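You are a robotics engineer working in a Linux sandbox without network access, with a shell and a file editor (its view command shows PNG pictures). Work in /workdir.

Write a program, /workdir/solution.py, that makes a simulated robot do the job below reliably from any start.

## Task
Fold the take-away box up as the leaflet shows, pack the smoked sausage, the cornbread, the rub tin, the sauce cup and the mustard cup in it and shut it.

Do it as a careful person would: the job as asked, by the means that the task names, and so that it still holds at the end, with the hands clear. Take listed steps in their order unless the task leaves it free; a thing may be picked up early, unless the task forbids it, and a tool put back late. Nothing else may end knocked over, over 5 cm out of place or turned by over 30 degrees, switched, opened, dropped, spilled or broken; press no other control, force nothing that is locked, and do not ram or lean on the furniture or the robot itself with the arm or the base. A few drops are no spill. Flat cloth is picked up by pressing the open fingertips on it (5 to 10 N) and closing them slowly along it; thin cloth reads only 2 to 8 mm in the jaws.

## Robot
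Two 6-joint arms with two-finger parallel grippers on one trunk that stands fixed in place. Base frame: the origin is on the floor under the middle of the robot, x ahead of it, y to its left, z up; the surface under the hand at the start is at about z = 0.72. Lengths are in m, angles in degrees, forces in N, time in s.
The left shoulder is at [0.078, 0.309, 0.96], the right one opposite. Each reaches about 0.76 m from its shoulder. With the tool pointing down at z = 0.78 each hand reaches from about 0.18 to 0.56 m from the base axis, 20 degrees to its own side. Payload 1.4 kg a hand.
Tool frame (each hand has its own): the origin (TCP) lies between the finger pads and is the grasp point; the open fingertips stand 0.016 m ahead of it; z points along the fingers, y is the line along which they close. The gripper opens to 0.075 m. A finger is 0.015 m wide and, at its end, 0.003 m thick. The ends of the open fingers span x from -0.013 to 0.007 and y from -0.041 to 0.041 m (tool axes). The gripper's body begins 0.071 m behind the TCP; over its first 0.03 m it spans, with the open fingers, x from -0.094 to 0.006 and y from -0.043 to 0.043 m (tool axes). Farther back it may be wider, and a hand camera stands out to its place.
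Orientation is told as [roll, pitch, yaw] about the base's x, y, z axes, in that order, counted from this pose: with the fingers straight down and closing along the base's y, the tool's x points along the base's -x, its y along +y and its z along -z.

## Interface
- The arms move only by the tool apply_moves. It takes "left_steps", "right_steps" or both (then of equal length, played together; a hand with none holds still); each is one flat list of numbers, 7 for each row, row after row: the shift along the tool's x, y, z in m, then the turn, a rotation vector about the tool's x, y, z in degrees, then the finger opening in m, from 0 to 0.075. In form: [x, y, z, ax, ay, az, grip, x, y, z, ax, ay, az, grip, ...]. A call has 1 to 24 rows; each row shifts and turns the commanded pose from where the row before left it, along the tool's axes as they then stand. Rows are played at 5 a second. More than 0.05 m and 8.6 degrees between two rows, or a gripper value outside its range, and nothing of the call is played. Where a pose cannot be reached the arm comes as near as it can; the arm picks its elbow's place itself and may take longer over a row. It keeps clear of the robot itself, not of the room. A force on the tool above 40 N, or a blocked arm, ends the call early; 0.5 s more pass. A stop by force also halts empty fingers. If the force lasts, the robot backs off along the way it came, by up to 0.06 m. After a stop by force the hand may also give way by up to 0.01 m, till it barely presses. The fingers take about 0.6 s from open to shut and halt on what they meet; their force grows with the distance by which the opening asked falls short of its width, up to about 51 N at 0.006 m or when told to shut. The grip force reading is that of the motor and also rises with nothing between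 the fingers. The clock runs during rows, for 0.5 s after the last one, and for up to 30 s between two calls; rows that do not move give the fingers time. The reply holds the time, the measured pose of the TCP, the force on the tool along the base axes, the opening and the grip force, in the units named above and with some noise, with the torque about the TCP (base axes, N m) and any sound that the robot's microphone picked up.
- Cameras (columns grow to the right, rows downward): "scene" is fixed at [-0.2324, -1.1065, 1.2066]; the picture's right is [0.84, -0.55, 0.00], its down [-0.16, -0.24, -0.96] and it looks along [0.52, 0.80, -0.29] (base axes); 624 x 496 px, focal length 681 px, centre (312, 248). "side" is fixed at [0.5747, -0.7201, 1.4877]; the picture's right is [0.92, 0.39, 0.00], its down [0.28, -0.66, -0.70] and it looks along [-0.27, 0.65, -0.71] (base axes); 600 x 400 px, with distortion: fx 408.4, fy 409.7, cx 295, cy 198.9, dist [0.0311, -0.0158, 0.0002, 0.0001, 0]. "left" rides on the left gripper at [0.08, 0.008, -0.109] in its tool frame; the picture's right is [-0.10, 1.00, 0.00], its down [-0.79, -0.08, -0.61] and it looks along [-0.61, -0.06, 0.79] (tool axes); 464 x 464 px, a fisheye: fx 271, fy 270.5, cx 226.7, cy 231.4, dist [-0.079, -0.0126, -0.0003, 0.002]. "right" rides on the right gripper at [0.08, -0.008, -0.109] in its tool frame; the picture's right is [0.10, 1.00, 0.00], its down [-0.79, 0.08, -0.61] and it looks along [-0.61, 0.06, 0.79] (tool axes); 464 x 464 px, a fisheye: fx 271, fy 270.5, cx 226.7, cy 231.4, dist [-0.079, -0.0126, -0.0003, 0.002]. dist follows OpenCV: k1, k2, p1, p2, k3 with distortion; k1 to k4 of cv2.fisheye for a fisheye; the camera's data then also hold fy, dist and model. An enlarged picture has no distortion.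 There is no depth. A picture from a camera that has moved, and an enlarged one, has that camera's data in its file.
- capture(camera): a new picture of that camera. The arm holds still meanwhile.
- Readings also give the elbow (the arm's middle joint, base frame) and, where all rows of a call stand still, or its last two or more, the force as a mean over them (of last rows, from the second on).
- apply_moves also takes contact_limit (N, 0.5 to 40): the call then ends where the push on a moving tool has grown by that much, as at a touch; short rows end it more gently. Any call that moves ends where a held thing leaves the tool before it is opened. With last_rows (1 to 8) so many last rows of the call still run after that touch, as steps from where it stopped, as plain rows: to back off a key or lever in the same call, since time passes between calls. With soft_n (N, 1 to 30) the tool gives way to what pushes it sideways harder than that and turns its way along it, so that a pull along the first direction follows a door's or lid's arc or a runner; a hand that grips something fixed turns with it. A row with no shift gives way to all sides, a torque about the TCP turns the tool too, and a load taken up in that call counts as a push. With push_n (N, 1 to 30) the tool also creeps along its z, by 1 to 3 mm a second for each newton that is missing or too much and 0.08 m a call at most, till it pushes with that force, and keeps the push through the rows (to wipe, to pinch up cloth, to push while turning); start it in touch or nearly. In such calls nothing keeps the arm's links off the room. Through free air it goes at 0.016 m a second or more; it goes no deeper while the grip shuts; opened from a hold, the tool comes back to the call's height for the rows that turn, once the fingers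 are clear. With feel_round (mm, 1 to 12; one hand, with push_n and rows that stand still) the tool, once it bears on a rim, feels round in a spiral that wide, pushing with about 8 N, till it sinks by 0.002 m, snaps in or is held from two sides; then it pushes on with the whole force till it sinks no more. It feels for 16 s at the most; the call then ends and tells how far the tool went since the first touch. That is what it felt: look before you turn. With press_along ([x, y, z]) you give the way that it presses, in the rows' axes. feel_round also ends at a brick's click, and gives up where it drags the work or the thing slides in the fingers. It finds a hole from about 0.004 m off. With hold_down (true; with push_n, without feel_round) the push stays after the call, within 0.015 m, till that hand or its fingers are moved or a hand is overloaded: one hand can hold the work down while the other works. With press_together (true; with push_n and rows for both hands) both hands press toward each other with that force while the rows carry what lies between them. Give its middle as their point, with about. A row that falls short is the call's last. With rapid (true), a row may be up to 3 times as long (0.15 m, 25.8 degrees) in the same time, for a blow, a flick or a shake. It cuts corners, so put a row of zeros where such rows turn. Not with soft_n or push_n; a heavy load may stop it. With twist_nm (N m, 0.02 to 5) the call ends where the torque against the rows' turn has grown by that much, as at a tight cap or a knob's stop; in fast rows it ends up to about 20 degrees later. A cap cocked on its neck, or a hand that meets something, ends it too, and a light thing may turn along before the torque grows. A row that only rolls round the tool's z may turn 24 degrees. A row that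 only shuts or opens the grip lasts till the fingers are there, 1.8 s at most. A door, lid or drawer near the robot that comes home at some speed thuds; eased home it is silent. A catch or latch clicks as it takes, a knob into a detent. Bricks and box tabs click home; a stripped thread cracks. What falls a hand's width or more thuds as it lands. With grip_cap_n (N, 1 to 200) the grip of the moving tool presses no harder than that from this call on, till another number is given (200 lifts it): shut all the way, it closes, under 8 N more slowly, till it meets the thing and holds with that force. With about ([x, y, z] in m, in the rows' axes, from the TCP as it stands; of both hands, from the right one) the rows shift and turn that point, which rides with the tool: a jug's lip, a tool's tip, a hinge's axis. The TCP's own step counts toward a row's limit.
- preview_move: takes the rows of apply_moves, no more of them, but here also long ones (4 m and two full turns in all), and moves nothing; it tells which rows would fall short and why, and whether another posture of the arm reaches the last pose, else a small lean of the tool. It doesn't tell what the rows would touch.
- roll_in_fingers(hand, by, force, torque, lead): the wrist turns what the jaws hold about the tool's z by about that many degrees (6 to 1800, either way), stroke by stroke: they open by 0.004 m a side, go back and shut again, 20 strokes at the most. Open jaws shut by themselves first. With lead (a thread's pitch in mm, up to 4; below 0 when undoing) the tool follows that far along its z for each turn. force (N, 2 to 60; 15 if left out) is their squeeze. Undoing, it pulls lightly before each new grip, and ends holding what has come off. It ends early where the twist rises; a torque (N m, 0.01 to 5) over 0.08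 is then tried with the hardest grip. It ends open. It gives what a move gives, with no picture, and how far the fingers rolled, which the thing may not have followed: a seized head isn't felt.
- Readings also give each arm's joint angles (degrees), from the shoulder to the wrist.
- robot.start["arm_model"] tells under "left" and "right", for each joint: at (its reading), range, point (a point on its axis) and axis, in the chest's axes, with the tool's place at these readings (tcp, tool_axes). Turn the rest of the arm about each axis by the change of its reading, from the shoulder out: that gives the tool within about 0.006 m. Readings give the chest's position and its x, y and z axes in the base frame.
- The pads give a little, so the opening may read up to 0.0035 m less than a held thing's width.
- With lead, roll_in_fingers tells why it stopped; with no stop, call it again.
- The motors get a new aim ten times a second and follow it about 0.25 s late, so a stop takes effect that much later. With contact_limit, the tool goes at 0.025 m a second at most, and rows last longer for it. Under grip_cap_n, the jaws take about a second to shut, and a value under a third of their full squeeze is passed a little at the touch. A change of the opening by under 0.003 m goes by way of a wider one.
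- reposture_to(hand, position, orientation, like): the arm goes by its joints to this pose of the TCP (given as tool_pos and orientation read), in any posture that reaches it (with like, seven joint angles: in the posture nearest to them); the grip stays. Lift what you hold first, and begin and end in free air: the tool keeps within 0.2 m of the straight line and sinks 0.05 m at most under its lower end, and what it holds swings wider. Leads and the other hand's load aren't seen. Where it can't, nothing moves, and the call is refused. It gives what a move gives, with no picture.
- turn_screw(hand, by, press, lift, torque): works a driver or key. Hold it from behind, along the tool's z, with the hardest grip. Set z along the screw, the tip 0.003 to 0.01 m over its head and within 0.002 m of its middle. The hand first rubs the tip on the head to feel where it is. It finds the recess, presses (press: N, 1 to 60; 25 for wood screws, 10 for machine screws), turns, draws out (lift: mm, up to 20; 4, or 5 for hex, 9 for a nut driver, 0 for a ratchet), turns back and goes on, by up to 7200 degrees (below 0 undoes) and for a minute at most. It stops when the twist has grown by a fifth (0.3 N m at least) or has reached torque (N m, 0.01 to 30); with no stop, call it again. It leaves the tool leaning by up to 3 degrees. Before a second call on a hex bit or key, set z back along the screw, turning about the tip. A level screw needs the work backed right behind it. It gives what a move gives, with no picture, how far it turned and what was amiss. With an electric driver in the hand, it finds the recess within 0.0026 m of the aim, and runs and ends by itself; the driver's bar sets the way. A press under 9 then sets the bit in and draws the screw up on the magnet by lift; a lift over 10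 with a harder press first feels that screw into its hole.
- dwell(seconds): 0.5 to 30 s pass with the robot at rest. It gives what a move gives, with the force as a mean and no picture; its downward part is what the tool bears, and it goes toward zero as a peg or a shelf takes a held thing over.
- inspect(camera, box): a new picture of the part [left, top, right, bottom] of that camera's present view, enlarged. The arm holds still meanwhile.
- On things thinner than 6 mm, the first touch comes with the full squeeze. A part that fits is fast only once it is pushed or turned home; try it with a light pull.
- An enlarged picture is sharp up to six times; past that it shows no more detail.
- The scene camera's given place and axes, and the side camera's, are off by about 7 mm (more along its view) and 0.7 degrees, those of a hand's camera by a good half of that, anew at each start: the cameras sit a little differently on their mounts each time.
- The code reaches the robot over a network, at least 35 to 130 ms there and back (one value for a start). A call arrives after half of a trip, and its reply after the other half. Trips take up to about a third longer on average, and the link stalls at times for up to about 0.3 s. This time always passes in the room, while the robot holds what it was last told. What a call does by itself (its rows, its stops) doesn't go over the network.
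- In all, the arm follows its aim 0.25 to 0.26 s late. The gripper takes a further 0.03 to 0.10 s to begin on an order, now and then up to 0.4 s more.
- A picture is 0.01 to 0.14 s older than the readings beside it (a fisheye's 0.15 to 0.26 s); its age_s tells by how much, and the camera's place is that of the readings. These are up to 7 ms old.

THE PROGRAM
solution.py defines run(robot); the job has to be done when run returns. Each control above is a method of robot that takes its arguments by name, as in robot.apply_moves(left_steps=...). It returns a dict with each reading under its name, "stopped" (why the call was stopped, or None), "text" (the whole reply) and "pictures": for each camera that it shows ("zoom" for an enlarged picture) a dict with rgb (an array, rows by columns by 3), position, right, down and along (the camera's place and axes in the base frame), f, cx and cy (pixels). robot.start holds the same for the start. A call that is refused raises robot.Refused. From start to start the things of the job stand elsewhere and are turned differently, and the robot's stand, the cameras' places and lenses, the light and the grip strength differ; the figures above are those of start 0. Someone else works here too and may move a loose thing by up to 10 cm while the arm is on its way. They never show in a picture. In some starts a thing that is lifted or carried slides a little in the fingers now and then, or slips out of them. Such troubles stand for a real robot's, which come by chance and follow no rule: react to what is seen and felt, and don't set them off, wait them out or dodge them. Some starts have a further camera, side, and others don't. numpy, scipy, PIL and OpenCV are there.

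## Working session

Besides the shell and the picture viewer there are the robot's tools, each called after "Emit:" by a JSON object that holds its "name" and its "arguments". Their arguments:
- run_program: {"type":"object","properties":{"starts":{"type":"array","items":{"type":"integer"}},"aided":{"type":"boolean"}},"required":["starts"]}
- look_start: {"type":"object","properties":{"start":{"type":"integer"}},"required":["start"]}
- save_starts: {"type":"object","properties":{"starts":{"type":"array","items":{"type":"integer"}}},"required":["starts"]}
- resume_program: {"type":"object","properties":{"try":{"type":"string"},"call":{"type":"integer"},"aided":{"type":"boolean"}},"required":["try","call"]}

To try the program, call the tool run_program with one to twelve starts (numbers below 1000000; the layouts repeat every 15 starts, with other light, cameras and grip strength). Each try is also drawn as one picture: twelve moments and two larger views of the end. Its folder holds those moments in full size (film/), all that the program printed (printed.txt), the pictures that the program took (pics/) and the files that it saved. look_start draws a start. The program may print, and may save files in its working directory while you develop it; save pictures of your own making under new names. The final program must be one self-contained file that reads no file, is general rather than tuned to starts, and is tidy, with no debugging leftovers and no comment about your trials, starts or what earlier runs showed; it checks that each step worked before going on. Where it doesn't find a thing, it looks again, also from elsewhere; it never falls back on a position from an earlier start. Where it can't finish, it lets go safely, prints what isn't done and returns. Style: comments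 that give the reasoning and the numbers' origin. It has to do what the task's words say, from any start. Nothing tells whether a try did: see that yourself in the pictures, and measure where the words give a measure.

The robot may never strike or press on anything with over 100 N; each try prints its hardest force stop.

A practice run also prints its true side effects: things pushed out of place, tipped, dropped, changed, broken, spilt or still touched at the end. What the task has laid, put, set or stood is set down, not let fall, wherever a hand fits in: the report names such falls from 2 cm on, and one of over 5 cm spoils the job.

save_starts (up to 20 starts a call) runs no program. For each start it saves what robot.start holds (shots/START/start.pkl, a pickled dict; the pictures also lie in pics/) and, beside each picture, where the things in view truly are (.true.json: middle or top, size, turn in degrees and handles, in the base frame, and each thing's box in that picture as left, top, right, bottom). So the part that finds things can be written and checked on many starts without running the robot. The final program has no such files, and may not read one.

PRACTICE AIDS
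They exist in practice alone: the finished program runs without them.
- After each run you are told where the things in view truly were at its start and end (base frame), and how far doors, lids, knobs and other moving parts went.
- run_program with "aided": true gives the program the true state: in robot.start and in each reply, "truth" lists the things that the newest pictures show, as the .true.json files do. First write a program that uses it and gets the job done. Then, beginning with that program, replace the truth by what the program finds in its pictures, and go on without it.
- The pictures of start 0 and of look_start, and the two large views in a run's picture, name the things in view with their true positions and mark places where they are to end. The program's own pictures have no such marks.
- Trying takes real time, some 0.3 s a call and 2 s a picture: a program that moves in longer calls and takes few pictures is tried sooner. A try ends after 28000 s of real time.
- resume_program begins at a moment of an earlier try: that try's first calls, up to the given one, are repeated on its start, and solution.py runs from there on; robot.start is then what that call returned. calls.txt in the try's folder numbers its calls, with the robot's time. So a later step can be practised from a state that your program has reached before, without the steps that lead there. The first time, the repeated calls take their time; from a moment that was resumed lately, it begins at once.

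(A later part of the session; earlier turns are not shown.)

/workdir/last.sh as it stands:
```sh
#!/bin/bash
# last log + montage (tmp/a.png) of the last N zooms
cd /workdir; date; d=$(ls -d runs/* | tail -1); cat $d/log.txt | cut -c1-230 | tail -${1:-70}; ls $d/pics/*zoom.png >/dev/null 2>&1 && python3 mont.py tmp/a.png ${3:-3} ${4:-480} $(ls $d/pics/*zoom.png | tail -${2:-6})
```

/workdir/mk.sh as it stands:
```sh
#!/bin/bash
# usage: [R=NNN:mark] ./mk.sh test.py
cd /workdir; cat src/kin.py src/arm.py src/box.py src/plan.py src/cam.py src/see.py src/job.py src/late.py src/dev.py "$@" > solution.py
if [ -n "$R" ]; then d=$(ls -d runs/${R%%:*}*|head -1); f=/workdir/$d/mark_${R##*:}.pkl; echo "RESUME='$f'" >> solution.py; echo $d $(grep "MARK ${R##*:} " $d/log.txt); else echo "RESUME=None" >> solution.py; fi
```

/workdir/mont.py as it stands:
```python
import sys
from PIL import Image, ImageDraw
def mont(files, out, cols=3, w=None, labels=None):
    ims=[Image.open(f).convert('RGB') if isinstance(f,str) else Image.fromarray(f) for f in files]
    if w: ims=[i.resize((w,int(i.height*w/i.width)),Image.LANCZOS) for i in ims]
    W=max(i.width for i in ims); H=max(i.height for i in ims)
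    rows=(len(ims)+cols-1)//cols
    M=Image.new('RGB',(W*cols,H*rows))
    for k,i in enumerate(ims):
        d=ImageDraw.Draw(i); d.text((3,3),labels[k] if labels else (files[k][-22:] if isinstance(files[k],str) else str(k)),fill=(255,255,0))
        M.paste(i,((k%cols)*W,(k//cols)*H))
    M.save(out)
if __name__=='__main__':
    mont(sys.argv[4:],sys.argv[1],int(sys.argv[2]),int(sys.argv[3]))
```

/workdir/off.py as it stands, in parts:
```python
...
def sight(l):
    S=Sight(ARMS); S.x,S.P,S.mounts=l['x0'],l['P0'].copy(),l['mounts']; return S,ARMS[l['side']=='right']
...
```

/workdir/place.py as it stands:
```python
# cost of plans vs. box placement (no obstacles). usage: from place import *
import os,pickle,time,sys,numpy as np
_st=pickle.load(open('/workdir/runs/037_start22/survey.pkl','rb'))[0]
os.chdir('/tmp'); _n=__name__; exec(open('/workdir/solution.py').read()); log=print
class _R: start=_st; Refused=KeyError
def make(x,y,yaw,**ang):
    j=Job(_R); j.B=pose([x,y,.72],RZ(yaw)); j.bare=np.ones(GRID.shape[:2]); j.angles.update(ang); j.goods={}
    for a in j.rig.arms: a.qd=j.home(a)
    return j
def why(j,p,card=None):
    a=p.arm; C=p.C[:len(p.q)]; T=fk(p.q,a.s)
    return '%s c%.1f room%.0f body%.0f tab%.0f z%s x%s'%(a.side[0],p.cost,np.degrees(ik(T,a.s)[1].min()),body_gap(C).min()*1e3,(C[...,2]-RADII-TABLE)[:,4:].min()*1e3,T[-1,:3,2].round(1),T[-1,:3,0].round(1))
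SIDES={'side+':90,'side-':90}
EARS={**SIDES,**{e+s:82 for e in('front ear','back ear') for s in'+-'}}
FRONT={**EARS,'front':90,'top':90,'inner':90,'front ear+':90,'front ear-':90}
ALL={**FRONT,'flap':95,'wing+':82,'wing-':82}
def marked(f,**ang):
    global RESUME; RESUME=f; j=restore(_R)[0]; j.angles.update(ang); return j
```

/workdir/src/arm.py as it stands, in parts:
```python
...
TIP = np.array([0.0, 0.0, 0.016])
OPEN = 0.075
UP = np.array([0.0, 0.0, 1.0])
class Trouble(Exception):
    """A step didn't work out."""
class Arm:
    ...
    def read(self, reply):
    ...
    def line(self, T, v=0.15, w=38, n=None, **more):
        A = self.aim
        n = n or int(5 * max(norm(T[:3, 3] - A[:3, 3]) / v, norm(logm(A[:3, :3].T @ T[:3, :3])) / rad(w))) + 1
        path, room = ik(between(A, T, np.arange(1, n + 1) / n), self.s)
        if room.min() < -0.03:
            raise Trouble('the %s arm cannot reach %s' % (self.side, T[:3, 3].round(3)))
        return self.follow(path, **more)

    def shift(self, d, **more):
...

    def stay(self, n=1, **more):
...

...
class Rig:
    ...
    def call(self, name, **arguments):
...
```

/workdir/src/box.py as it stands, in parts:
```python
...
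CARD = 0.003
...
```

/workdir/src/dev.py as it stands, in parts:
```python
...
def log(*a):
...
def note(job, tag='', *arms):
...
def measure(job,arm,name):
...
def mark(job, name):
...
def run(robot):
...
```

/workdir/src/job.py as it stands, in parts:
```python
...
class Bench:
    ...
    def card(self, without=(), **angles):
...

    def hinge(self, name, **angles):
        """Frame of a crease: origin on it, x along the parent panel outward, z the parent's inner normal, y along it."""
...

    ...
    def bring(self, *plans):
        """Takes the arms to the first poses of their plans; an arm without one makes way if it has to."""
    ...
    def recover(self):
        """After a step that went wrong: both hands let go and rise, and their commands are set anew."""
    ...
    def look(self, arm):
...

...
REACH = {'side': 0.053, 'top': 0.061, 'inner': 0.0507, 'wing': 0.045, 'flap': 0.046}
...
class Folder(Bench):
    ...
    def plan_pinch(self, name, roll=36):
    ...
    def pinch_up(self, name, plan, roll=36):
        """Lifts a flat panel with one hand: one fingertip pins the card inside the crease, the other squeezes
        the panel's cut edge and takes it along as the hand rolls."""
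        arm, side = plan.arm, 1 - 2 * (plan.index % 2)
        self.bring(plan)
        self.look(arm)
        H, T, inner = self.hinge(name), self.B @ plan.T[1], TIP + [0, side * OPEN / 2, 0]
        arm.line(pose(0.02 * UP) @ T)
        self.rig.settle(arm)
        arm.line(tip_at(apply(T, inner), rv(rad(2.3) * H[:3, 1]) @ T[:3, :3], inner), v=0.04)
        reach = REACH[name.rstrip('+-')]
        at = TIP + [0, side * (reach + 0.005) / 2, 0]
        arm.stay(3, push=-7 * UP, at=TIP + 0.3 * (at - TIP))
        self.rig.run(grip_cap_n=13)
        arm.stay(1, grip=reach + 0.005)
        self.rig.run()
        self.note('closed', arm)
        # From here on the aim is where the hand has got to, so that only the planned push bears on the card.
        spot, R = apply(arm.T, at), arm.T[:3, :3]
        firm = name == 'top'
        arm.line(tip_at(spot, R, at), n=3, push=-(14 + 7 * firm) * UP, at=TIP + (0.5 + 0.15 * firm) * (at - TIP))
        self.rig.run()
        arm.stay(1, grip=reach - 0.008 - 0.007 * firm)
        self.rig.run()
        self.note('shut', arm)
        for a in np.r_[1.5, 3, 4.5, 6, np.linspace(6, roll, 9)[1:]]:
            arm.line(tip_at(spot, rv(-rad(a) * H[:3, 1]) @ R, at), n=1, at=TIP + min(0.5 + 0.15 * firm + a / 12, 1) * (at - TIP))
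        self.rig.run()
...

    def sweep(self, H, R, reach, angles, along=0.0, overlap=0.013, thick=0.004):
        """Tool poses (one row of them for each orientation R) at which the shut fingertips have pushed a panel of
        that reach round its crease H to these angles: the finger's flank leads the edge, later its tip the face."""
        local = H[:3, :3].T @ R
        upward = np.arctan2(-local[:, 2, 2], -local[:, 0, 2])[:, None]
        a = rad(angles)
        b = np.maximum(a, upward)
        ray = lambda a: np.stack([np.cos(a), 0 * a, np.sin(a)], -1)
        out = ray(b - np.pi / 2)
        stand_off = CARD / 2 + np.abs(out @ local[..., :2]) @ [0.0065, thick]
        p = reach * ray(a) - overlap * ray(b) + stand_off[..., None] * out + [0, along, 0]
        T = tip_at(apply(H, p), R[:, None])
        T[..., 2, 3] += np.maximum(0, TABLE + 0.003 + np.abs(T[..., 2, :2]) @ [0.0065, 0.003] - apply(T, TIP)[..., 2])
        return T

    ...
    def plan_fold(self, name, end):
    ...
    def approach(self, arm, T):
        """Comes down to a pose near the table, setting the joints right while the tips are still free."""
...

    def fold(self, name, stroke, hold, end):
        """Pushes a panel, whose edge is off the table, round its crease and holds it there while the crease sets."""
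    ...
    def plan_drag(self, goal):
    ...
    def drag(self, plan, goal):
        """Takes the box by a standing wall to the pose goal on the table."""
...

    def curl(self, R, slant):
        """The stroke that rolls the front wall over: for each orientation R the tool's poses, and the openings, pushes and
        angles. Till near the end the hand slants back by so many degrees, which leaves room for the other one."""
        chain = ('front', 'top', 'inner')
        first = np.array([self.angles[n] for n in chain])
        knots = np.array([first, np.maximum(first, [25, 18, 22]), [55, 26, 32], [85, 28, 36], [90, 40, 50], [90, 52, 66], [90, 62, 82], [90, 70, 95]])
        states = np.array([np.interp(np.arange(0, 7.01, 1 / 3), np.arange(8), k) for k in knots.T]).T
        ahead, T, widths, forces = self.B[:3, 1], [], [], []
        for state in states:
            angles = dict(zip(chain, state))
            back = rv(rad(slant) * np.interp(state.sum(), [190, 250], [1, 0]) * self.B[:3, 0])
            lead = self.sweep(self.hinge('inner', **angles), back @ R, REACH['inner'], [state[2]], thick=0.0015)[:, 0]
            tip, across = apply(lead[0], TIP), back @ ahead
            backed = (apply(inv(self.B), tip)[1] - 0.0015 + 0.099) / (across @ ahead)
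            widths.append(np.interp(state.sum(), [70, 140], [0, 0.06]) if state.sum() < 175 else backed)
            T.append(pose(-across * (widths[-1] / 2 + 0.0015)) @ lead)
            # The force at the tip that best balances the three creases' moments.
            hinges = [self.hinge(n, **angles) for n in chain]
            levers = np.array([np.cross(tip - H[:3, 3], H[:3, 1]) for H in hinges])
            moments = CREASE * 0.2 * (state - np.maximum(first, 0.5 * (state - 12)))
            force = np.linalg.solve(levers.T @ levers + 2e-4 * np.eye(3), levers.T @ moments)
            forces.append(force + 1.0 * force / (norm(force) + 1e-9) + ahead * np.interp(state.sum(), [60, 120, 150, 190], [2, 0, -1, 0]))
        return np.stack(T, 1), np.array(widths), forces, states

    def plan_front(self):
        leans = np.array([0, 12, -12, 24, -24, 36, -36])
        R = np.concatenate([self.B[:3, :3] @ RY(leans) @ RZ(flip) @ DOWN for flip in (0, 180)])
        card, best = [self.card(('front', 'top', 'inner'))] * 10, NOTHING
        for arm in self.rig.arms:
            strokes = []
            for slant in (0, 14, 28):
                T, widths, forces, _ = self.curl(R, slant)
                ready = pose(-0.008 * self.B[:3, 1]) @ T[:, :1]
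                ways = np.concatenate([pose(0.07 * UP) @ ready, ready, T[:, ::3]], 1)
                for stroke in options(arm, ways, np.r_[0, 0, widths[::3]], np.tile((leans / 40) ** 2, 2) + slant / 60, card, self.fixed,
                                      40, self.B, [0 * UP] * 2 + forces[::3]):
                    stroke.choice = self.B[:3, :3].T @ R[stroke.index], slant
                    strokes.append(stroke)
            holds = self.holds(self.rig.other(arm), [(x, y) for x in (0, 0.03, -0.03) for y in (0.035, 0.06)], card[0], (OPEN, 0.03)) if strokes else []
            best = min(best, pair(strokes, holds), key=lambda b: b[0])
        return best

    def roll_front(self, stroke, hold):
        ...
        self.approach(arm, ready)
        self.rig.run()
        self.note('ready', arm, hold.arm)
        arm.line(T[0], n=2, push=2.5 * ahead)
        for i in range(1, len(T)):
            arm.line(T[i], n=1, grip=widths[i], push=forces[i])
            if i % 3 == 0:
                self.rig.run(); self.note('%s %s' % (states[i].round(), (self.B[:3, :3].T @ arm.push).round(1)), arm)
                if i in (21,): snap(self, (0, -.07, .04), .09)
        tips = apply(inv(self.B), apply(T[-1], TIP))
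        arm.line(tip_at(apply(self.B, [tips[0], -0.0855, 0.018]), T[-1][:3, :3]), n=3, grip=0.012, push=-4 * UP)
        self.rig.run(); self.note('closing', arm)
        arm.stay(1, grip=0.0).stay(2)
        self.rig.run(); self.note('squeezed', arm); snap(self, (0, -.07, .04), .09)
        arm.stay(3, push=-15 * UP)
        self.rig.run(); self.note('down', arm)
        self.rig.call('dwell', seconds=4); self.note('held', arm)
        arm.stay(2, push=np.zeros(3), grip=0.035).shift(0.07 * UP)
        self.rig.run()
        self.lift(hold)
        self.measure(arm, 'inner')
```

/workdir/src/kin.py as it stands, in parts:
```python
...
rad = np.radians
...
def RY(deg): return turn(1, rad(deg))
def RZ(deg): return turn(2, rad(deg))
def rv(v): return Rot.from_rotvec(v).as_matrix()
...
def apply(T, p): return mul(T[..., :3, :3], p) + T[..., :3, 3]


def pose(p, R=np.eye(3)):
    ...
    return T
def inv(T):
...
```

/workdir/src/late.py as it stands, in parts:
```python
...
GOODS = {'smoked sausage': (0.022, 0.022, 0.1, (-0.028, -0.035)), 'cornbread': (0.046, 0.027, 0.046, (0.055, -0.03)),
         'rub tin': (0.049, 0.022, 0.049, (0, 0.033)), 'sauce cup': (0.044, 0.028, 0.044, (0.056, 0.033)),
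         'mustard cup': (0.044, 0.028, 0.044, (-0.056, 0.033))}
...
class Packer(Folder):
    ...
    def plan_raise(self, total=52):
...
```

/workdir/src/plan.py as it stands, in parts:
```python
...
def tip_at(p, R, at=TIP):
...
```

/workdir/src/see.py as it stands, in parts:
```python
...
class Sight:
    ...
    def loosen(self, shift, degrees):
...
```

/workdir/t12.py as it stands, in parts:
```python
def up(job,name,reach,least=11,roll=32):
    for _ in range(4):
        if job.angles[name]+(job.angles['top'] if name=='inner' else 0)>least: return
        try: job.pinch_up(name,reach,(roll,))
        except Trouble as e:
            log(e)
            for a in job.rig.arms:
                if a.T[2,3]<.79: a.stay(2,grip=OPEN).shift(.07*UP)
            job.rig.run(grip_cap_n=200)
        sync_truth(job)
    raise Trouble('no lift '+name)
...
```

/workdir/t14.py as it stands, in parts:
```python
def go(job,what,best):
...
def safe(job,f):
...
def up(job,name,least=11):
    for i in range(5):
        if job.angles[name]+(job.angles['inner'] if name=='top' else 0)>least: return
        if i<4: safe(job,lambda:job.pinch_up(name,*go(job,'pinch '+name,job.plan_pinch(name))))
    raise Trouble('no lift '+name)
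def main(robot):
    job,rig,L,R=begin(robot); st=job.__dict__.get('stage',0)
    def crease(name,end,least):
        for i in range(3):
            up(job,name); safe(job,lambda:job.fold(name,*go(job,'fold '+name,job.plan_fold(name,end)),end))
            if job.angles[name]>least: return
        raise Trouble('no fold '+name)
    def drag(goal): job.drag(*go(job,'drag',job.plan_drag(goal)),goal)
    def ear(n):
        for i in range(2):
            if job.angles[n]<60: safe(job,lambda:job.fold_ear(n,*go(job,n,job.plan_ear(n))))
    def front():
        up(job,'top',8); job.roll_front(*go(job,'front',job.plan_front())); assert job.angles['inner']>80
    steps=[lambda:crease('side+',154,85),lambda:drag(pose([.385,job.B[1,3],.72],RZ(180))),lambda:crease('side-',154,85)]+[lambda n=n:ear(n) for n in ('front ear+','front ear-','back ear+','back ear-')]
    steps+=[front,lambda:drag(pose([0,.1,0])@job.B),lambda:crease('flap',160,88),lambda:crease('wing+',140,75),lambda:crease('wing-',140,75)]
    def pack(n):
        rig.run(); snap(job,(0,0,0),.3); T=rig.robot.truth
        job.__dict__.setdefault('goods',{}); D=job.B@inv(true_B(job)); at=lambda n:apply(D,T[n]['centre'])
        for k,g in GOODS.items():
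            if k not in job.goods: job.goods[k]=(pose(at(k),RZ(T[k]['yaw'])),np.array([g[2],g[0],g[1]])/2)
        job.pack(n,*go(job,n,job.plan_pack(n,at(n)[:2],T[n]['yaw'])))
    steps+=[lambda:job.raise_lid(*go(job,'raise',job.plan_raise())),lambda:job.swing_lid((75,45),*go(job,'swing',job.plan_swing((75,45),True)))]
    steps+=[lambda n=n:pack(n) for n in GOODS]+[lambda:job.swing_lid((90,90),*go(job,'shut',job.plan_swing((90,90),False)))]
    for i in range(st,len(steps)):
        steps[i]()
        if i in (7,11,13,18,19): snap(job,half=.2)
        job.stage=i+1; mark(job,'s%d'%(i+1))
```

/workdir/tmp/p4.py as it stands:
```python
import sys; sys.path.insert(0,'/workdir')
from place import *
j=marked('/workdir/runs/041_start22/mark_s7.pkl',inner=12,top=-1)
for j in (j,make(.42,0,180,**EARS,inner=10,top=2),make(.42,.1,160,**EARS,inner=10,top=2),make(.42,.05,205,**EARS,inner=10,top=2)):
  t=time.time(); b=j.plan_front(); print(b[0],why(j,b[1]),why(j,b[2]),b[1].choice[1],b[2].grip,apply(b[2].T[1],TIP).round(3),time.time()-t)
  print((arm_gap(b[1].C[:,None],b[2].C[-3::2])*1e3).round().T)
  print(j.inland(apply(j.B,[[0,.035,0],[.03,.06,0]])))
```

Emit:
{"name": "resume_program", "arguments": {"try": "runs/041_start22", "call": 266, "aided": true}}

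```text
start 22: the program ran to its end; ended at 518 s after 60 calls; force stops 0; side effects: none; picture: runs/045_start22/film.png
truly, at the start (base frame, m): take-away box middle [0.418, -0.008, 0.721], turned -179.0 degrees; smoked sausage middle [0.302, 0.27, 0.739], turned -102.0 degrees; take-away box inside top [0.418, -0.009, 0.723], turned -179.0 degrees; cornbread middle [0.327, 0.388, 0.741], turned 168.0 degrees; rub tin middle [0.532, -0.447, 0.739], turned -91.0 degrees; sauce cup middle [0.362, -0.442, 0.742], turned -91.0 degrees; mustard cup middle [0.447, -0.445, 0.742], turned -91.0 degrees; take-away box right front ear middle [0.287, 0.104, 0.721], turned to -0.0 degrees (shut 90.0, open 0.0); take-away box right side middle [0.289, -0.011, 0.721], turned to 0.0 degrees (shut 90.0, open 0.0); take-away box front wall middle [0.415, 0.108, 0.721], turned to -0.0 degrees (shut 90.0, open 0.0); take-away box wall top middle [0.414, 0.138, 0.721], turned to -0.0 degrees (shut 90.0, open 0.0); take-away box inner wall middle [0.414, 0.167, 0.721], turned to -0.0 degrees (shut 90.0, open 0.0); sauce board middle [0.447, -0.445, 0.724], turned -91.0 degrees; take-away box right back ear middle [0.292, -0.126, 0.721], turned to 0.0 degrees (shut 90.0, open 0.0); take-away box left front ear middle [0.543, 0.11, 0.721], turned to -0.0 degrees (shut 90.0, open 0.0); take-away box back wall middle [0.42, -0.123, 0.721], turned to -0.0 degrees (shut 90.0, open 0.0)
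truly, at the end (base frame, m): take-away box middle [0.368, 0.0, 0.721], turned 177.0 degrees; smoked sausage middle [0.281, 0.286, 0.739], turned -109.0 degrees; take-away box inside top [0.368, -0.002, 0.723], turned 177.0 degrees; cornbread middle [0.322, 0.399, 0.741], turned 160.0 degrees; rub tin middle [0.532, -0.447, 0.739], turned -91.0 degrees; sauce cup middle [0.362, -0.442, 0.742], turned -91.0 degrees; mustard cup middle [0.447, -0.445, 0.742], turned -91.0 degrees; take-away box inner wall middle [0.372, 0.099, 0.781], turned to 70.5 degrees (shut 90.0, open 0.0); take-away box wall top middle [0.373, 0.122, 0.767], turned to 31.8 degrees (shut 90.0, open 0.0); take-away box front wall middle [0.373, 0.105, 0.742], turned to 51.7 degrees (shut 90.0, open 0.0); take-away box left front ear middle [0.446, 0.085, 0.75], turned to 83.9 degrees (shut 90.0, open 0.0); take-away box right back ear middle [0.29, -0.086, 0.749], turned to 82.4 degrees (shut 90.0, open 0.0); take-away box right front ear middle [0.298, 0.091, 0.749], turned to 85.1 degrees (shut 90.0, open 0.0); take-away box left back ear middle [0.438, -0.096, 0.75], turned to 77.4 degrees (shut 90.0, open 0.0); take-away box back wall middle [0.362, -0.116, 0.722], turned to 0.0 degrees (shut 90.0, open 0.0); take-away box right side middle [0.265, 0.005, 0.748], turned to 87.2 degrees (shut 90.0, open 0.0)
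truly, parts that move: take-away box right front ear turns from 90 (shut) to 0 (open) degrees: -0 at the start, -0 to 93.2 on the way, 85.1 at the end; take-away box right side turns from 90 (shut) to 0 (open) degrees: 0 at the start, 0 to 87.8 on the way, 87.2 at the end; take-away box front wall turns from 90 (shut) to 0 (open) degrees: -0 at the start, -0.2 to 90.7 on the way, 51.7 at the end; take-away box wall top turns from 90 (shut) to 0 (open) degrees: -0 at the start, -0.3 to 58.8 on the way, 31.8 at the end; take-away box inner wall turns from 90 (shut) to 0 (open) degrees: -0 at the start, -0 to 125 on the way, 70.5 at the end; take-away box right back ear turns from 90 (shut) to 0 (open) degrees: 0 at the start, 0 to 83 on the way, 82.4 at the end; take-away box left front ear turns from 90 (shut) to 0 (open) degrees: -0 at the start, -0 to 92.3 on the way, 83.9 at the end; take-away box back wall turns from 90 (shut) to 0 (open) degrees: -0 at the start, -0.1 to 0.1 on the way, 0 at the end
```

```bash
cd /workdir && ./last.sh
```

```text
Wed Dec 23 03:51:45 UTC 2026
PLAN pinch top 2.68 [('l', 2.6)]
  look l 16 0.67 [-1.  1. -1.] [ 0.5 -0.3 -0.4]
275 t436 closed l 6,-141,4/5,-208,2 e 6,-2,3 F 2,-0,18 w68 g3 |  | dB -1,-3 0
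277 t444 shut l 14,-148,2/12,-205,0 e 7,-2,-2 F -1,0,17 w57 g12 |  
278 t447 rolled l 7,-148,5/7,-186,32 e 1,2,-4 F 2,3,21 w46 g0 | inner=3 
  look l 15 0.75 [-1.  7. -1.] [ 0.5 -0.3 -0.7]
282 t452 measure top | top=1 
PLAN pinch top 2.43 [('l', 2.43)]
  look l 16 0.76 [-2.  7. -1.] [ 0.5 -0.4 -0.8]
290 t461 closed l 6,-137,4/5,-207,2 e 6,0,3 F 3,5,18 w70 g0 |  
292 t468 shut l 13,-142,2/12,-208,-0 e 6,-2,-2 F -2,-0,20 w66 g9 |  | dB 0,-3 0
293 t471 rolled l 6,-147,6/5,-192,39 e -1,-3,-0 F 0,0,22 w55 g4 | inner=33 top=14 
  look l 16 0.80 [-2.  8. -1.] [ 0.5 -0.3 -1. ]
298 t479 measure top | inner=14 top=1 | dB 1,2 0
PLAN front 1.26 [('l', 0.24), ('r', 0.04)]
  look r 48 0.87 [5. 8. 0.] [-0.1 -0.  -0.5]
  look l 11 0.58 [ 5. -1. -0.] [ 0.  -0.2  0.8]
305 t490 measure inner |  
309 t494 ready l 4,-207,3 e 4,0,-0 F -0,-1,0 w0 g44 r 7,95,5/7,20,5 e 7,-2,2 F 1,2,22 w75 g0 |  
310 t496 [25. 18. 22.] [0.  4.  0.5] l 1,-161,62 e 1,3,1 F 0,-3,-1 w0 g44 | inner=36 top=14 front=21 
311 t497 [55. 26. 32.] [-0.   3.1 -0.7] l 0,-111,87/0,-146,78 e 0,-1,-0 F 2,-3,1 w36 g0 | inner=46 top=17 front=51 side+=85 
312 t499 [85. 28. 36.] [ 0.   2.2 -1.7] l -1,-54,85/-1,-111,70 e -1,7,4 F 2,-2,3 w60 g0 | inner=40 top=14 front=90 frontE-=91 frontE+=91 side+=84 
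313 t500 [90. 40. 50.] [ 0.   2.  -3.9] l -1,-47,63/-1,-98,50 e -1,1,1 F 1,-2,4 w53 g0 | top=19 inner=70 frontE+=93 
314 t501 [90. 52. 66.] [-0.   1.2 -5.6] l -1,-46,44/-1,-95,34 e -1,5,0 F 2,-2,6 w50 g0 | top=18 inner=98 frontE+=92 
315 t502 [90. 62. 82.] [-0.   0.1 -7.7] l 0,-50,38/0,-89,33 e 0,10,8 F 2,-1,13 w39 g3 | inner=106 frontE-=90 frontE+=90 
316 t504 [90. 70. 95.] [ -0.   -1.4 -10.5] l 0,-60,33/1,-89,32 e 0,11,11 F -0,2,18 w30 g18 | inner=114 top=23 front=89 
318 t505 closing l 0,-66,32/1,-88,31 e 0,8,14 F 1,-2,12 w23 g48 | top=31 inner=117 side+=85 
319 t507 squeezed l 0,-83,31 e 0,3,13 F 0,-1,11 w10 g52 | top=49 inner=125 front=91 side+=87 
321 t509 down l 1,-84,29 e 1,1,11 F -1,2,26 w8 g42 | top=57 inner=122 
322 t513 held l 1,-84,29 e 1,1,11 F -1,-1,26 w8 g42 | top=59 inner=121 
  look l 10 0.91 [-1. -2.  0.] [ 0.1  0.1 -0.3]
326 t518 measure inner | inner=70 top=32 front=52 frontE-=84 frontE+=85 
Traceback (most recent call last):
  File "solution.py", line 1463, in run
    try: main(robot)
         ~~~~^^^^^^^
  File "solution.py", line 1504, in main
    steps[i]()
    ~~~~~~~~^^
  File "solution.py", line 1492, in front
    up(job,'top',8); job.roll_front(*go(job,'front',job.plan_front())); assert job.angles['inner']>80
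                                                                               ^^^^^^^^^^^^^^^^^^^^^^
AssertionError
```

View /workdir/tmp/a.png

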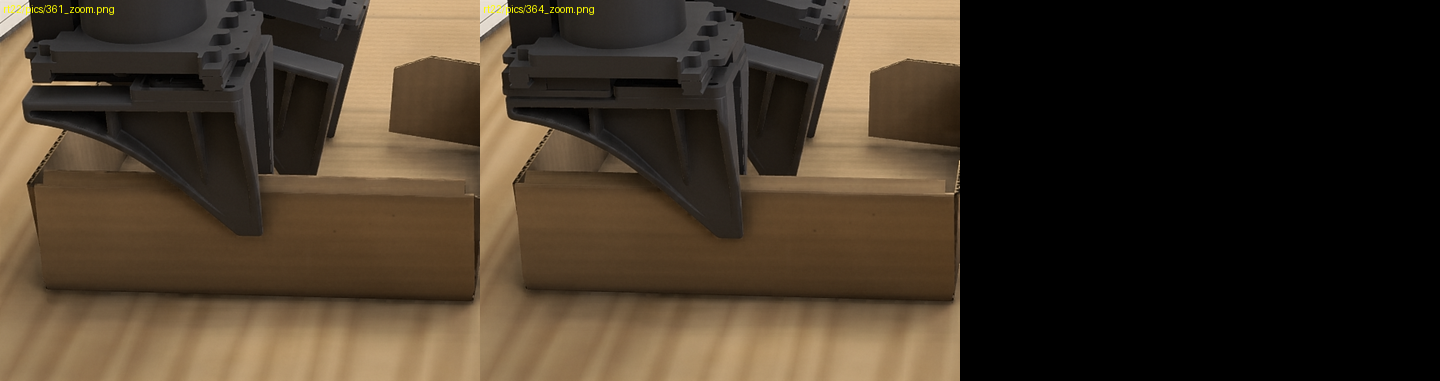

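```bash
cd /workdir
python3 - <<'E'
s=open('src/job.py').read()
a=s.index("    def curl(self, R, slant):"); b=s.index("    def plan_front(")
new='''    def curl(self, R, slant):
        """The stroke that rolls the front wall over: for each orientation R the tool's poses, and the openings, pushes and
        angles. Till near the end the hand slants back by so many degrees, which leaves room for the other one."""
        chain = ('front', 'top', 'inner')
        first = [self.angles[n] for n in chain]
        # Angles of the three creases; the tip's distance from the inner crease (mm); the push (N) and its slope below level.
        knots = np.array([[*first, 38, 2.5, -10], [*np.maximum(first, [25, 14, 30]), 38, 4, -5], [55, 17, 40, 38, 3.2, 12], [85, 17, 40, 38, 3, 35],
                          [46, 3, 18, 38, 0, 0], [42, 3, 16, 19, 0, 0], [70, 12, 26, 19, 3.5, 15], [90, 20, 30, 19, 6, 45], [90, 52, 30, 19, 7.5, 78],
                          [90, 85, 34, 19, 8.5, 108], [90, 85, 58, 19, 10, 130], [90, 85, 80, 21, 10, 145]])
        states = np.array([np.interp(np.arange(0, len(knots) - 0.9, 1 / 3), np.arange(len(knots)), k) for k in knots.T]).T
        ahead, T, widths, forces = self.B[:3, 1], [], [], []
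        for i, (*bends, r, force, slope) in enumerate(states):
            back = rv(rad(slant) * np.interp(sum(bends), [200, 250], [1, 0]) * self.B[:3, 0])
            lead = self.sweep(self.hinge('inner', **dict(zip(chain, bends))), back @ R, REACH['inner'], [bends[2]],
                              overlap=REACH['inner'] - r / 1000, thick=0.0015)[:, 0]
            tip, across = apply(inv(self.B), apply(lead[0], TIP)), back @ ahead
            widths.append(max(tip[1] + 0.0985, 0) / (across @ ahead) * np.interp(i, [17, 21], [0, 1]))
            T.append(pose(-across * (widths[-1] / 2 + 0.0015)) @ lead)
            forces.append(force * (ahead * np.cos(rad(slope)) - UP * np.sin(rad(slope))))
        return np.stack(T, 1), np.array(widths), forces, states

'''
s=s[:a]+new+s[b:]
s=s.replace("[self.card(('front', 'top', 'inner'))] * 10","[self.card(('front', 'top', 'inner'))] * 14").replace("for slant in (0, 14, 28):","for slant in (14, 28):")
s=s.replace("if i in (21,): snap","if i in (27,33): snap")
s=s.replace("[tips[0], -0.0855, 0.018]","[tips[0], -0.0855, 0.028]")
s=s.replace("arm.stay(1, grip=0.0).stay(2)\n        self.rig.run(); self.note('squeezed'","arm.stay(1, grip=0.0).stay(2)\n        self.rig.run(grip_cap_n=20); self.note('squeezed'")
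s=s.replace("arm.stay(3, push=-15 * UP)\n","arm.stay(3, push=-20 * UP)\n")
s=s.replace("""grip=0.035).shift(0.07 * UP)
        self.rig.run()""","""grip=0.035).shift(0.07 * UP)
        self.rig.run(grip_cap_n=200)""")
s=s.replace("firm = name == 'top'","firm = 0")
open('src/job.py','w').write(s)
s=open('t14.py').read()
s=s.replace("job.angles['inner'] if name=='top'","job.angles['top'] if name=='inner'").replace("up(job,'top',8)","up(job,'inner',8); mark(job,'in')")
open('t14.py','w').write(s)
E
R=041_start22:s7 ./mk.sh t14.py; python3 tmp/p4.py | head -6
```

```text
runs/041_start22 MARK s7 266
1.2778020268300996 l c0.6 room27 body139 tab16 z[-0.2  0.  -1. ] x[-1.   0.1  0.2] r c0.2 room58 body92 tab21 z[ 0.1  0.2 -1. ] x[-0.5 -0.8 -0.3] 28 0.03 [0.03  0.06  0.003] 0.7107079029083252
[[182. 179. 171. 140.  88.  43. 127. 128.  85.  56.  51.  52.  46.  32. 182. 179. 165. 125.  80.  38. 127. 128.  75.  49.  59.  67.  58.  52.]
 [189. 199. 191. 145.  97.  52. 134. 132.  92.  73.  70.  64.  46.  39. 189. 199. 184. 135.  90.  46. 134. 132.  83.  65.  75.  86.  82.  79.]]
[0.17  0.135]
1.2091406894888452 l c0.5 room37 body152 tab17 z[ 0. -0. -1.] x[-1.  0. -0.] r c0.0 room48 body121 tab21 z[ 0.3 -0.  -1. ] x[-1.   0.  -0.3] 28 0.075 [-0.     0.06   0.003] 0.6340222358703613
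[[186. 191. 183. 144.  91.  46. 131. 133.  88.  67.  58.  59.  44.  28. 186. 191. 176. 132.  82.  40. 131. 133.  78.  55.  67.  76.  68.  53.]
```

Emit:
{"name": "resume_program", "arguments": {"try": "runs/041_start22", "call": 266, "aided": true}}

```text
start 22: the program ran to its end; ended at 494 s after 50 calls; force stops 0; side effects: none; picture: runs/046_start22/film.png
truly, at the start (base frame, m): take-away box middle [0.418, -0.008, 0.721], turned -179.0 degrees; smoked sausage middle [0.302, 0.27, 0.739], turned -102.0 degrees; take-away box inside top [0.418, -0.009, 0.723], turned -179.0 degrees; cornbread middle [0.327, 0.388, 0.741], turned 168.0 degrees; rub tin middle [0.532, -0.447, 0.739], turned -91.0 degrees; sauce cup middle [0.362, -0.442, 0.742], turned -91.0 degrees; mustard cup middle [0.447, -0.445, 0.742], turned -91.0 degrees; take-away box right front ear middle [0.287, 0.104, 0.721], turned to -0.0 degrees (shut 90.0, open 0.0); take-away box right side middle [0.289, -0.011, 0.721], turned to 0.0 degrees (shut 90.0, open 0.0); take-away box front wall middle [0.415, 0.108, 0.721], turned to -0.0 degrees (shut 90.0, open 0.0); take-away box wall top middle [0.414, 0.138, 0.721], turned to -0.0 degrees (shut 90.0, open 0.0); take-away box inner wall middle [0.414, 0.167, 0.721], turned to -0.0 degrees (shut 90.0, open 0.0); sauce board middle [0.447, -0.445, 0.724], turned -91.0 degrees; take-away box right back ear middle [0.292, -0.126, 0.721], turned to 0.0 degrees (shut 90.0, open 0.0); take-away box left front ear middle [0.543, 0.11, 0.721], turned to -0.0 degrees (shut 90.0, open 0.0); take-away box back wall middle [0.42, -0.123, 0.721], turned to -0.0 degrees (shut 90.0, open 0.0)
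truly, at the end (base frame, m): take-away box middle [0.368, -0.002, 0.721], turned 177.0 degrees; smoked sausage middle [0.282, 0.283, 0.739], turned -109.0 degrees; take-away box inside top [0.368, -0.004, 0.723], turned 177.0 degrees; cornbread middle [0.322, 0.396, 0.741], turned 160.0 degrees; rub tin middle [0.532, -0.447, 0.739], turned -91.0 degrees; sauce cup middle [0.362, -0.442, 0.742], turned -91.0 degrees; mustard cup middle [0.447, -0.445, 0.742], turned -91.0 degrees; take-away box inner wall middle [0.373, 0.098, 0.782], turned to 69.1 degrees (shut 90.0, open 0.0); take-away box wall top middle [0.374, 0.121, 0.766], turned to 31.4 degrees (shut 90.0, open 0.0); take-away box right back ear middle [0.29, -0.087, 0.749], turned to 82.8 degrees (shut 90.0, open 0.0); take-away box front wall middle [0.373, 0.104, 0.742], turned to 50.9 degrees (shut 90.0, open 0.0); take-away box left front ear middle [0.447, 0.083, 0.75], turned to 83.8 degrees (shut 90.0, open 0.0); take-away box back wall middle [0.362, -0.117, 0.722], turned to 0.2 degrees (shut 90.0, open 0.0); take-away box right front ear middle [0.299, 0.09, 0.749], turned to 85.0 degrees (shut 90.0, open 0.0); take-away box right side middle [0.265, 0.003, 0.748], turned to 87.2 degrees (shut 90.0, open 0.0); take-away box left back ear middle [0.438, -0.097, 0.75], turned to 77.7 degrees (shut 90.0, open 0.0)
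truly, parts that move: take-away box right front ear turns from 90 (shut) to 0 (open) degrees: -0 at the start, -0 to 106.3 on the way, 85 at the end; take-away box right side turns from 90 (shut) to 0 (open) degrees: 0 at the start, 0 to 87.8 on the way, 87.2 at the end; take-away box front wall turns from 90 (shut) to 0 (open) degrees: -0 at the start, -0.4 to 92 on the way, 50.9 at the end; take-away box wall top turns from 90 (shut) to 0 (open) degrees: -0 at the start, -1 to 60.4 on the way, 31.4 at the end; take-away box inner wall turns from 90 (shut) to 0 (open) degrees: -0 at the start, -0 to 119.1 on the way, 69.1 at the end; take-away box right back ear turns from 90 (shut) to 0 (open) degrees: 0 at the start, 0 to 83 on the way, 82.8 at the end; take-away box left front ear turns from 90 (shut) to 0 (open) degrees: -0 at the start, -0 to 101.2 on the way, 83.8 at the end; take-away box back wall turns from 90 (shut) to 0 (open) degrees: -0 at the start, -0.1 to 0.2 on the way, 0.2 at the end
```

```bash
cd /workdir && ./last.sh
```

```text
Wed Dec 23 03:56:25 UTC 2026
PLAN pinch inner 1.72 [('l', 1.67)]
275 t437 closed l 3,-144,3/3,-201,1 e 3,-4,2 F 2,-1,16 w57 g7 |  | dB -1,-3 0
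277 t440 shut l 3,-157,3/3,-201,1 e 0,-6,-0 F 1,-1,10 w44 g8 | inner=2 
278 t443 rolled l 1,-155,8/1,-191,33 e -1,-5,2 F 1,-1,16 w44 g8 | inner=33 top=5 
  look l 15 0.71 [-7.  3. -0.] [-0.  -0.  -1.1]
283 t451 measure inner | inner=14 top=-1 
MARK in 283
PLAN front 1.28 [('l', 0.58), ('r', 0.17)]
  look r 30 0.91 [ 3.  6. -1.] [ 0.2 -0.2  0.5]
290 t462 measure inner |  
294 t466 ready l 1,-205,6 e 1,-1,1 F 0,1,0 w0 g44 r 23,65,5/49,50,5 e 5,-1,2 F 1,0,21 w30 g0 |  
295 t468 [25. 14. 30. 38.  4. -5.] [0.  4.  0.3] l -0,-163,61 e -0,-3,-1 F 1,-4,-1 w0 g44 | inner=38 top=14 front=18 
296 t469 [55. 17. 40. 38.  3. 12.] [-0.   3.1 -0.7] l 0,-111,87 e 0,1,-0 F 0,-2,0 w0 g44 | inner=30 top=9 front=64 side+=84 frontE-=84 frontE+=86 
297 t470 [85. 17. 40. 38.  3. 35.] [-0.   2.5 -1.7] l -1,-68,86 e -1,-2,-0 F 3,-5,3 w0 g44 | inner=32 top=10 front=91 frontE-=91 frontE+=92 
298 t472 [46.  3. 18. 38.  0.  0.] [0. 0. 0.] l -4,-149,82 e -4,0,4 F 0,-0,1 w0 g44 | inner=18 top=2 front=46 frontE-=81 frontE+=83 
299 t473 [42.  3. 16. 19.  0.  0.] [0. 0. 0.] l 0,-152,66 e 0,-5,10 F 0,-3,6 w0 g43 | inner=24 top=4 front=40 
300 t474 [70. 12. 26. 19.  4. 15.] [ 0.   3.4 -0.9] l 5,-102,79 e 5,5,2 F 0,-1,-0 w0 g44 | inner=22 front=77 side+=83 frontE-=87 frontE+=87 
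301 t475 [90. 20. 30. 19.  6. 45.] [-0.   4.2 -4.2] l 1,-69,77/1,-93,64 e 1,7,2 F 1,-4,5 w28 g0 | inner=38 top=14 front=91 frontE-=97 frontE+=100 
302 t476 [90. 52. 30. 19.  8. 78.] [ 0.   1.6 -7.3] l 2,-59,64/2,-93,45 e 2,7,-0 F -0,-1,7 w38 g1 | top=37 inner=44 frontE-=101 frontE+=106 
303 t478 [ 90.  85.  34.  19.   8. 108.] [-0.  -2.6 -8.1] l 2,-59,58/3,-93,42 e 3,6,9 F 2,0,12 w38 g4 | inner=57 frontE-=99 frontE+=100 
305 t480 [ 90.  85.  58.  19.  10. 130.] [ 0.  -6.4 -7.7] l 2,-66,47/3,-97,41 e 2,3,5 F 1,2,10 w32 g3 | top=35 inner=92 front=88 frontE-=89 frontE+=89 
306 t481 [ 90.  85.  80.  21.  10. 145.] [ 0.  -8.2 -5.7] l 3,-68,45/3,-94,44 e 3,6,8 F 2,6,10 w26 g4 | inner=98 
308 t482 closing l 1,-73,44/1,-91,44 e 1,4,16 F -0,-2,13 w18 g49 | top=33 inner=110 front=89 side+=85 
309 t483 squeezed l 1,-74,44/1,-91,44 e 1,3,16 F -0,-1,14 w17 g19 | top=34 inner=113 
311 t485 down l 1,-77,38/2,-92,38 e 2,1,10 F -1,-1,25 w15 g14 | top=42 inner=118 side+=86 
312 t490 held l 3,-87,20 e 3,-1,-8 F -3,1,22 w9 g19 | inner=119 front=90 top=60 side+=88 
316 t494 measure inner | inner=69 top=31 front=51 frontE-=84 frontE+=85 
Traceback (most recent call last):
  File "solution.py", line 1460, in run
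    try: main(robot)
         ~~~~^^^^^^^
  File "solution.py", line 1501, in main
    steps[i]()
    ~~~~~~~~^^
  File "solution.py", line 1489, in front
    up(job,'inner',8); mark(job,'in'); job.roll_front(*go(job,'front',job.plan_front())); assert job.angles['inner']>80
                                                                                                 ^^^^^^^^^^^^^^^^^^^^^^
AssertionError
```

```bash
cd /workdir
sed -i "s/; assert job.angles\['inner'\]>80//" t14.py; R=041_start22:s7 ./mk.sh t14.py; cat > tmp/p5.py <<'E'
import sys; sys.path.insert(0,'/workdir')
from place import *
for dx,dy,dyaw in ((0,0,0),(0,.1,0),(.04,.08,0),(.05,.06,-10)):
  j=marked('/workdir/runs/046_start22/mark_in.pkl',inner=69,top=31,front=51)
  G=pose([dx,dy,0])@j.B@pose([0,0,0],RZ(dyaw)); print(dx,dy,dyaw,'drag %.1f'%j.plan_drag(G)[0],end=' '); j.B=G
  for n,e in (('flap',160),('wing+',140),('wing-',140)):
    c=j.plan_pinch(n)[0]; j.angles[n]=14; print(n,'%.1f %.1f'%(c,j.plan_fold(n,e)[0]),end=' '); j.angles[n]=88
  print('raise %.1f'%j.plan_raise()[0]); 
print([(T[:3,3].round(2),h.round(2)) for T,h in j.fixed])
E
python3 tmp/p5.py
```

```text
runs/041_start22 MARK s7 266
0 0 0 drag 0.2 flap 0.7 3.8 wing+ 0.9 43.7 wing- 0.1 18.9 raise 1.6
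0 0.1 0 drag 0.2 flap 0.1 0.8 wing+ 0.9 43.2 wing- 0.1 4.3 raise 3.0
0.04 0.08 0 drag 0.2 flap 0.1 1.1 wing+ 0.1 3.9 wing- 0.1 8.5 raise 2.1
0.05 0.06 -10 drag 0.2 flap 0.1 1.1 wing+ 0.2 24.1 wing- 0.1 4.2 raise 4.6
[(array([ 0.72, -0.14,  0.83]), array([0.05, 0.22, 0.14])), (array([0.31, 0.32, 0.74]), array([0.05, 0.13, 0.02])), (array([ 0.45, -0.44,  0.74]), array([0.05, 0.13, 0.02]))]
```

```bash
cd /workdir
cp src/job.py old/job2.py; python3 - <<'E'
s=open('src/job.py').read()
a=s.index("    def sweep(self")
new='''    def crimp(self, name, plan, end, roll=36):
        """Folds a panel whose edge is off the table farther, with one hand: the inner fingertip pins the card, the outer
        finger carries the edge up as the hand rolls, and once the edge can slide on it the jaws close over the panel."""
        arm, side, r, first = plan.arm, 1 - 2 * (plan.index % 2), REACH[name.rstrip('+-')], self.angles[name]
        H = self.hinge(name)
        level = inv(H) @ self.B @ plan.T[1]
        along = apply(level, TIP)[1]
        d = min(OPEN - 0.007 - r * np.cos(rad(first)), 0.046)
        inner = lambda w: TIP + [0, side * w / 2, 0]

        def width(bend, rho):
            """The opening at which the outer finger bears on the panel: with its face on the edge, later its tip on the face."""
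            a, rho, z = rad(bend - rho), rad(rho), CARD / 2 + 0.003 * np.sin(rad(rho))
            if a < np.pi / 2:
                return r * np.cos(a) + CARD / 2 * np.sin(a) + d * np.cos(rho) - z * np.sin(rho)
            return (CARD / 2 + d * np.sin(a + rho) + z * np.cos(a + rho)) / np.sin(a)

        def at(w, rho, h=0.0):
            return H @ tip_at(np.array([-d, along, CARD / 2 + 0.003 * np.sin(rad(rho)) + h]), RY(-rho) @ level[:3, :3], inner(w))

        rhos = np.linspace(0, roll, 9)
        bends = rhos + np.degrees(np.arcsin(np.minimum(np.sin(rad(first)) + (d * np.sin(rad(rhos)) - 0.002) / r, np.sin(rad(max(first, 65))))))
        widths = [width(*pair) for pair in zip(bends, rhos)]
        arm.line(at(OPEN, 0, max(r * np.sin(rad(first)), 0.012) + 0.008), grip=OPEN)
        self.approach(arm, at(OPEN, 0))
        arm.line(at(widths[0], 0, 0.001), n=1, grip=min(widths[0], OPEN - 0.004)).line(at(widths[0], 0), n=3, push=-15 * UP, at=inner(widths[0]))
        self.rig.run(grip_cap_n=9)
        self.note('pinned d%.0f w%.0f' % (d * 1e3, widths[0] * 1e3), arm)
        arm.grip = widths[-1] - 0.007
        for w, rho in zip(np.r_[widths[0], widths], np.r_[0, rhos]):
            arm.line(at(w, rho), n=1, at=inner(w))
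        self.rig.run()
        self.note('rolled to %.0f w%.0f' % (bends[-1], widths[-1] * 1e3), arm)
        last, top = widths[-1], bends[-1]
        if top > roll + 55:
            top = min(end, 128 + d * 800)
            last = width(top, roll)
            for w in np.linspace(arm.grip, last - 0.001, max(2, int((arm.grip - last) / 0.004) + 1))[1:]:
                arm.line(at(w, roll), n=1, grip=w, at=inner(w), push=-18 * UP)
            arm.stay(2, push=-17 * UP)
            self.rig.run(grip_cap_n=25)
            self.note('closed to %.0f w%.0f' % (top, last * 1e3), arm)
        self.rig.call('dwell', seconds=3 if top < end else 6)
        self.note('held', arm)
        arm.line(at(OPEN, roll, 0.001), n=3, grip=OPEN, push=0 * UP).line(at(OPEN, roll / 2, 0.03)).line(at(OPEN, 0, 0.07))
        self.rig.run(grip_cap_n=200)
        self.measure(arm, name)

'''
s=s[:a]+new+s[a:]
open('src/job.py','w').write(s)
s=open('t14.py').read()
a=s.index("    def crease(name,end,least):"); b=s.index("    def drag(goal)")
s=s[:a]+'''    def crease(name,end,least):
        plan=None
        for i in range(9):
            if job.angles[name]>least: return
            if plan is None:
                plan,=go(job,'pinch '+name,job.plan_pinch(name)); job.bring(plan); job.look(plan.arm)
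            try: job.pinch_up(name,plan) if job.angles[name]<9 else job.crimp(name,plan,end)
            except Trouble as e:
                log('TROUBLE',e); plan=None; job.recover(); job.sight.loosen(.01,3); job.measure(job.rig.right,'floor'); job.measure(job.rig.left,'floor')
        raise Trouble('no fold '+name)
'''+s[b:]
s=s.replace("steps+=[front,lambda:drag(pose([0,.1,0])@job.B),lambda:crease('flap',160,88),lambda:crease('wing+',140,75),lambda:crease('wing-',140,75)]","steps+=[lambda:0,lambda:0,lambda:crease('flap',160,90),lambda:crease('wing+',150,80),lambda:crease('wing-',150,80)]")
s=s.replace("    steps+=[lambda n=n:pack(n) for n in GOODS]+","    steps+=")
open('t14.py','w').write(s)
s=open('src/job.py').read()
s=s.replace("""        arm, side = plan.arm, 1 - 2 * (plan.index % 2)
        self.bring(plan)
        self.look(arm)
""","""        arm, side = plan.arm, 1 - 2 * (plan.index % 2)
""")
open('src/job.py','w').write(s)
s=open('t14.py').read()
s=s.replace("safe(job,lambda:job.pinch_up(name,*go(job,'pinch '+name,job.plan_pinch(name))))","safe(job,lambda:(p:=go(job,'pinch '+name,job.plan_pinch(name))[0],job.bring(p),job.look(p.arm),job.pinch_up(name,p)))")
open('t14.py','w').write(s)
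E
R=041_start22:s7 ./mk.sh t14.py; tail -12 t14.py
```

```text
runs/041_start22 MARK s7 266
    def pack(n):
        rig.run(); snap(job,(0,0,0),.3); T=rig.robot.truth
        job.__dict__.setdefault('goods',{}); D=job.B@inv(true_B(job)); at=lambda n:apply(D,T[n]['centre'])
        for k,g in GOODS.items():
            if k not in job.goods: job.goods[k]=(pose(at(k),RZ(T[k]['yaw'])),np.array([g[2],g[0],g[1]])/2)
        job.pack(n,*go(job,n,job.plan_pack(n,at(n)[:2],T[n]['yaw'])))
    steps+=[lambda:job.raise_lid(*go(job,'raise',job.plan_raise())),lambda:job.swing_lid((75,45),*go(job,'swing',job.plan_swing((75,45),True)))]
    steps+=[lambda:job.swing_lid((90,90),*go(job,'shut',job.plan_swing((90,90),False)))]
    for i in range(st,len(steps)):
        steps[i]()
        if i in (7,11,13,18,19): snap(job,half=.2)
        job.stage=i+1; mark(job,'s%d'%(i+1))
```

Emit:
{"name": "resume_program", "arguments": {"try": "runs/041_start22", "call": 266, "aided": true}}

```text
start 22: the program ran to its end; ended at 856 s after 208 calls; force stops 0; side effects: none; picture: runs/047_start22/film.png
truly, at the start (base frame, m): take-away box middle [0.418, -0.008, 0.721], turned -179.0 degrees; smoked sausage middle [0.302, 0.27, 0.739], turned -102.0 degrees; take-away box inside top [0.418, -0.009, 0.723], turned -179.0 degrees; cornbread middle [0.327, 0.388, 0.741], turned 168.0 degrees; rub tin middle [0.532, -0.447, 0.739], turned -91.0 degrees; sauce cup middle [0.362, -0.442, 0.742], turned -91.0 degrees; mustard cup middle [0.447, -0.445, 0.742], turned -91.0 degrees; take-away box right front ear middle [0.287, 0.104, 0.721], turned to -0.0 degrees (shut 90.0, open 0.0); take-away box right side middle [0.289, -0.011, 0.721], turned to 0.0 degrees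 (shut 90.0, open 0.0); take-away box front wall middle [0.415, 0.108, 0.721], turned to -0.0 degrees (shut 90.0, open 0.0); take-away box wall top middle [0.414, 0.138, 0.721], turned to -0.0 degrees (shut 90.0, open 0.0); take-away box inner wall middle [0.414, 0.167, 0.721], turned to -0.0 degrees (shut 90.0, open 0.0); sauce board middle [0.447, -0.445, 0.724], turned -91.0 degrees; take-away box right back ear middle [0.292, -0.126, 0.721], turned to 0.0 degrees (shut 90.0, open 0.0); take-away box left front ear middle [0.543, 0.11, 0.721], turned to -0.0 degrees (shut 90.0, open 0.0); take-away box back wall middle [0.42, -0.123, 0.721], turned to -0.0 degrees (shut 90.0, open 0.0)
truly, at the end (base frame, m): take-away box middle [0.364, 0.011, 0.722], turned 177.0 degrees; smoked sausage middle [0.279, 0.293, 0.739], turned -111.0 degrees; take-away box inside top [0.364, 0.01, 0.723], turned 177.0 degrees; cornbread middle [0.321, 0.405, 0.741], turned 160.0 degrees; rub tin middle [0.532, -0.447, 0.739], turned -91.0 degrees; sauce cup middle [0.362, -0.442, 0.742], turned -91.0 degrees; mustard cup middle [0.447, -0.445, 0.742], turned -91.0 degrees; take-away box left lid wing middle [0.469, -0.224, 0.724], turned to 8.0 degrees (shut 90.0, open 0.0); take-away box left front ear middle [0.444, 0.098, 0.751], turned to 79.9 degrees (shut 90.0, open 0.0); take-away box front wall middle [0.37, 0.127, 0.722], turned to 0.0 degrees (shut 90.0, open 0.0); take-away box wall top middle [0.371, 0.157, 0.722], turned to -0.2 degrees (shut 90.0, open 0.0); take-away box right front ear middle [0.294, 0.105, 0.75], turned to 81.8 degrees (shut 90.0, open 0.0); take-away box inner wall middle [0.373, 0.186, 0.722], turned to 0.1 degrees (shut 90.0, open 0.0); take-away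 box left back ear middle [0.435, -0.085, 0.751], turned to 77.0 degrees (shut 90.0, open 0.0); take-away box left side middle [0.468, 0.006, 0.748], turned to 83.4 degrees (shut 90.0, open 0.0); take-away box lid middle [0.352, -0.215, 0.721], turned to 0.0 degrees (shut 90.0, open 0.0)
truly, parts that move: take-away box right front ear turns from 90 (shut) to 0 (open) degrees: -0 at the start, -0 to 82.8 on the way, 81.8 at the end; take-away box right side turns from 90 (shut) to 0 (open) degrees: 0 at the start, 0 to 0 on the way, 0 at the end; take-away box front wall turns from 90 (shut) to 0 (open) degrees: -0 at the start, -0 to 0.1 on the way, 0 at the end; take-away box wall top turns from 90 (shut) to 0 (open) degrees: -0 at the start, -0.3 to -0 on the way, -0.2 at the end; take-away box inner wall turns from 90 (shut) to 0 (open) degrees: -0 at the start, -0 to 0.3 on the way, 0.1 at the end; take-away box right back ear turns from 90 (shut) to 0 (open) degrees: 0 at the start, 0 to 83 on the way, 82.3 at the end; take-away box left front ear turns from 90 (shut) to 0 (open) degrees: -0 at the start, -0 to 81.1 on the way, 79.9 at the end; take-away box back wall turns from 90 (shut) to 0 (open) degrees: -0 at the start, -0.2 to -0 on the way, -0.1 at the end
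```

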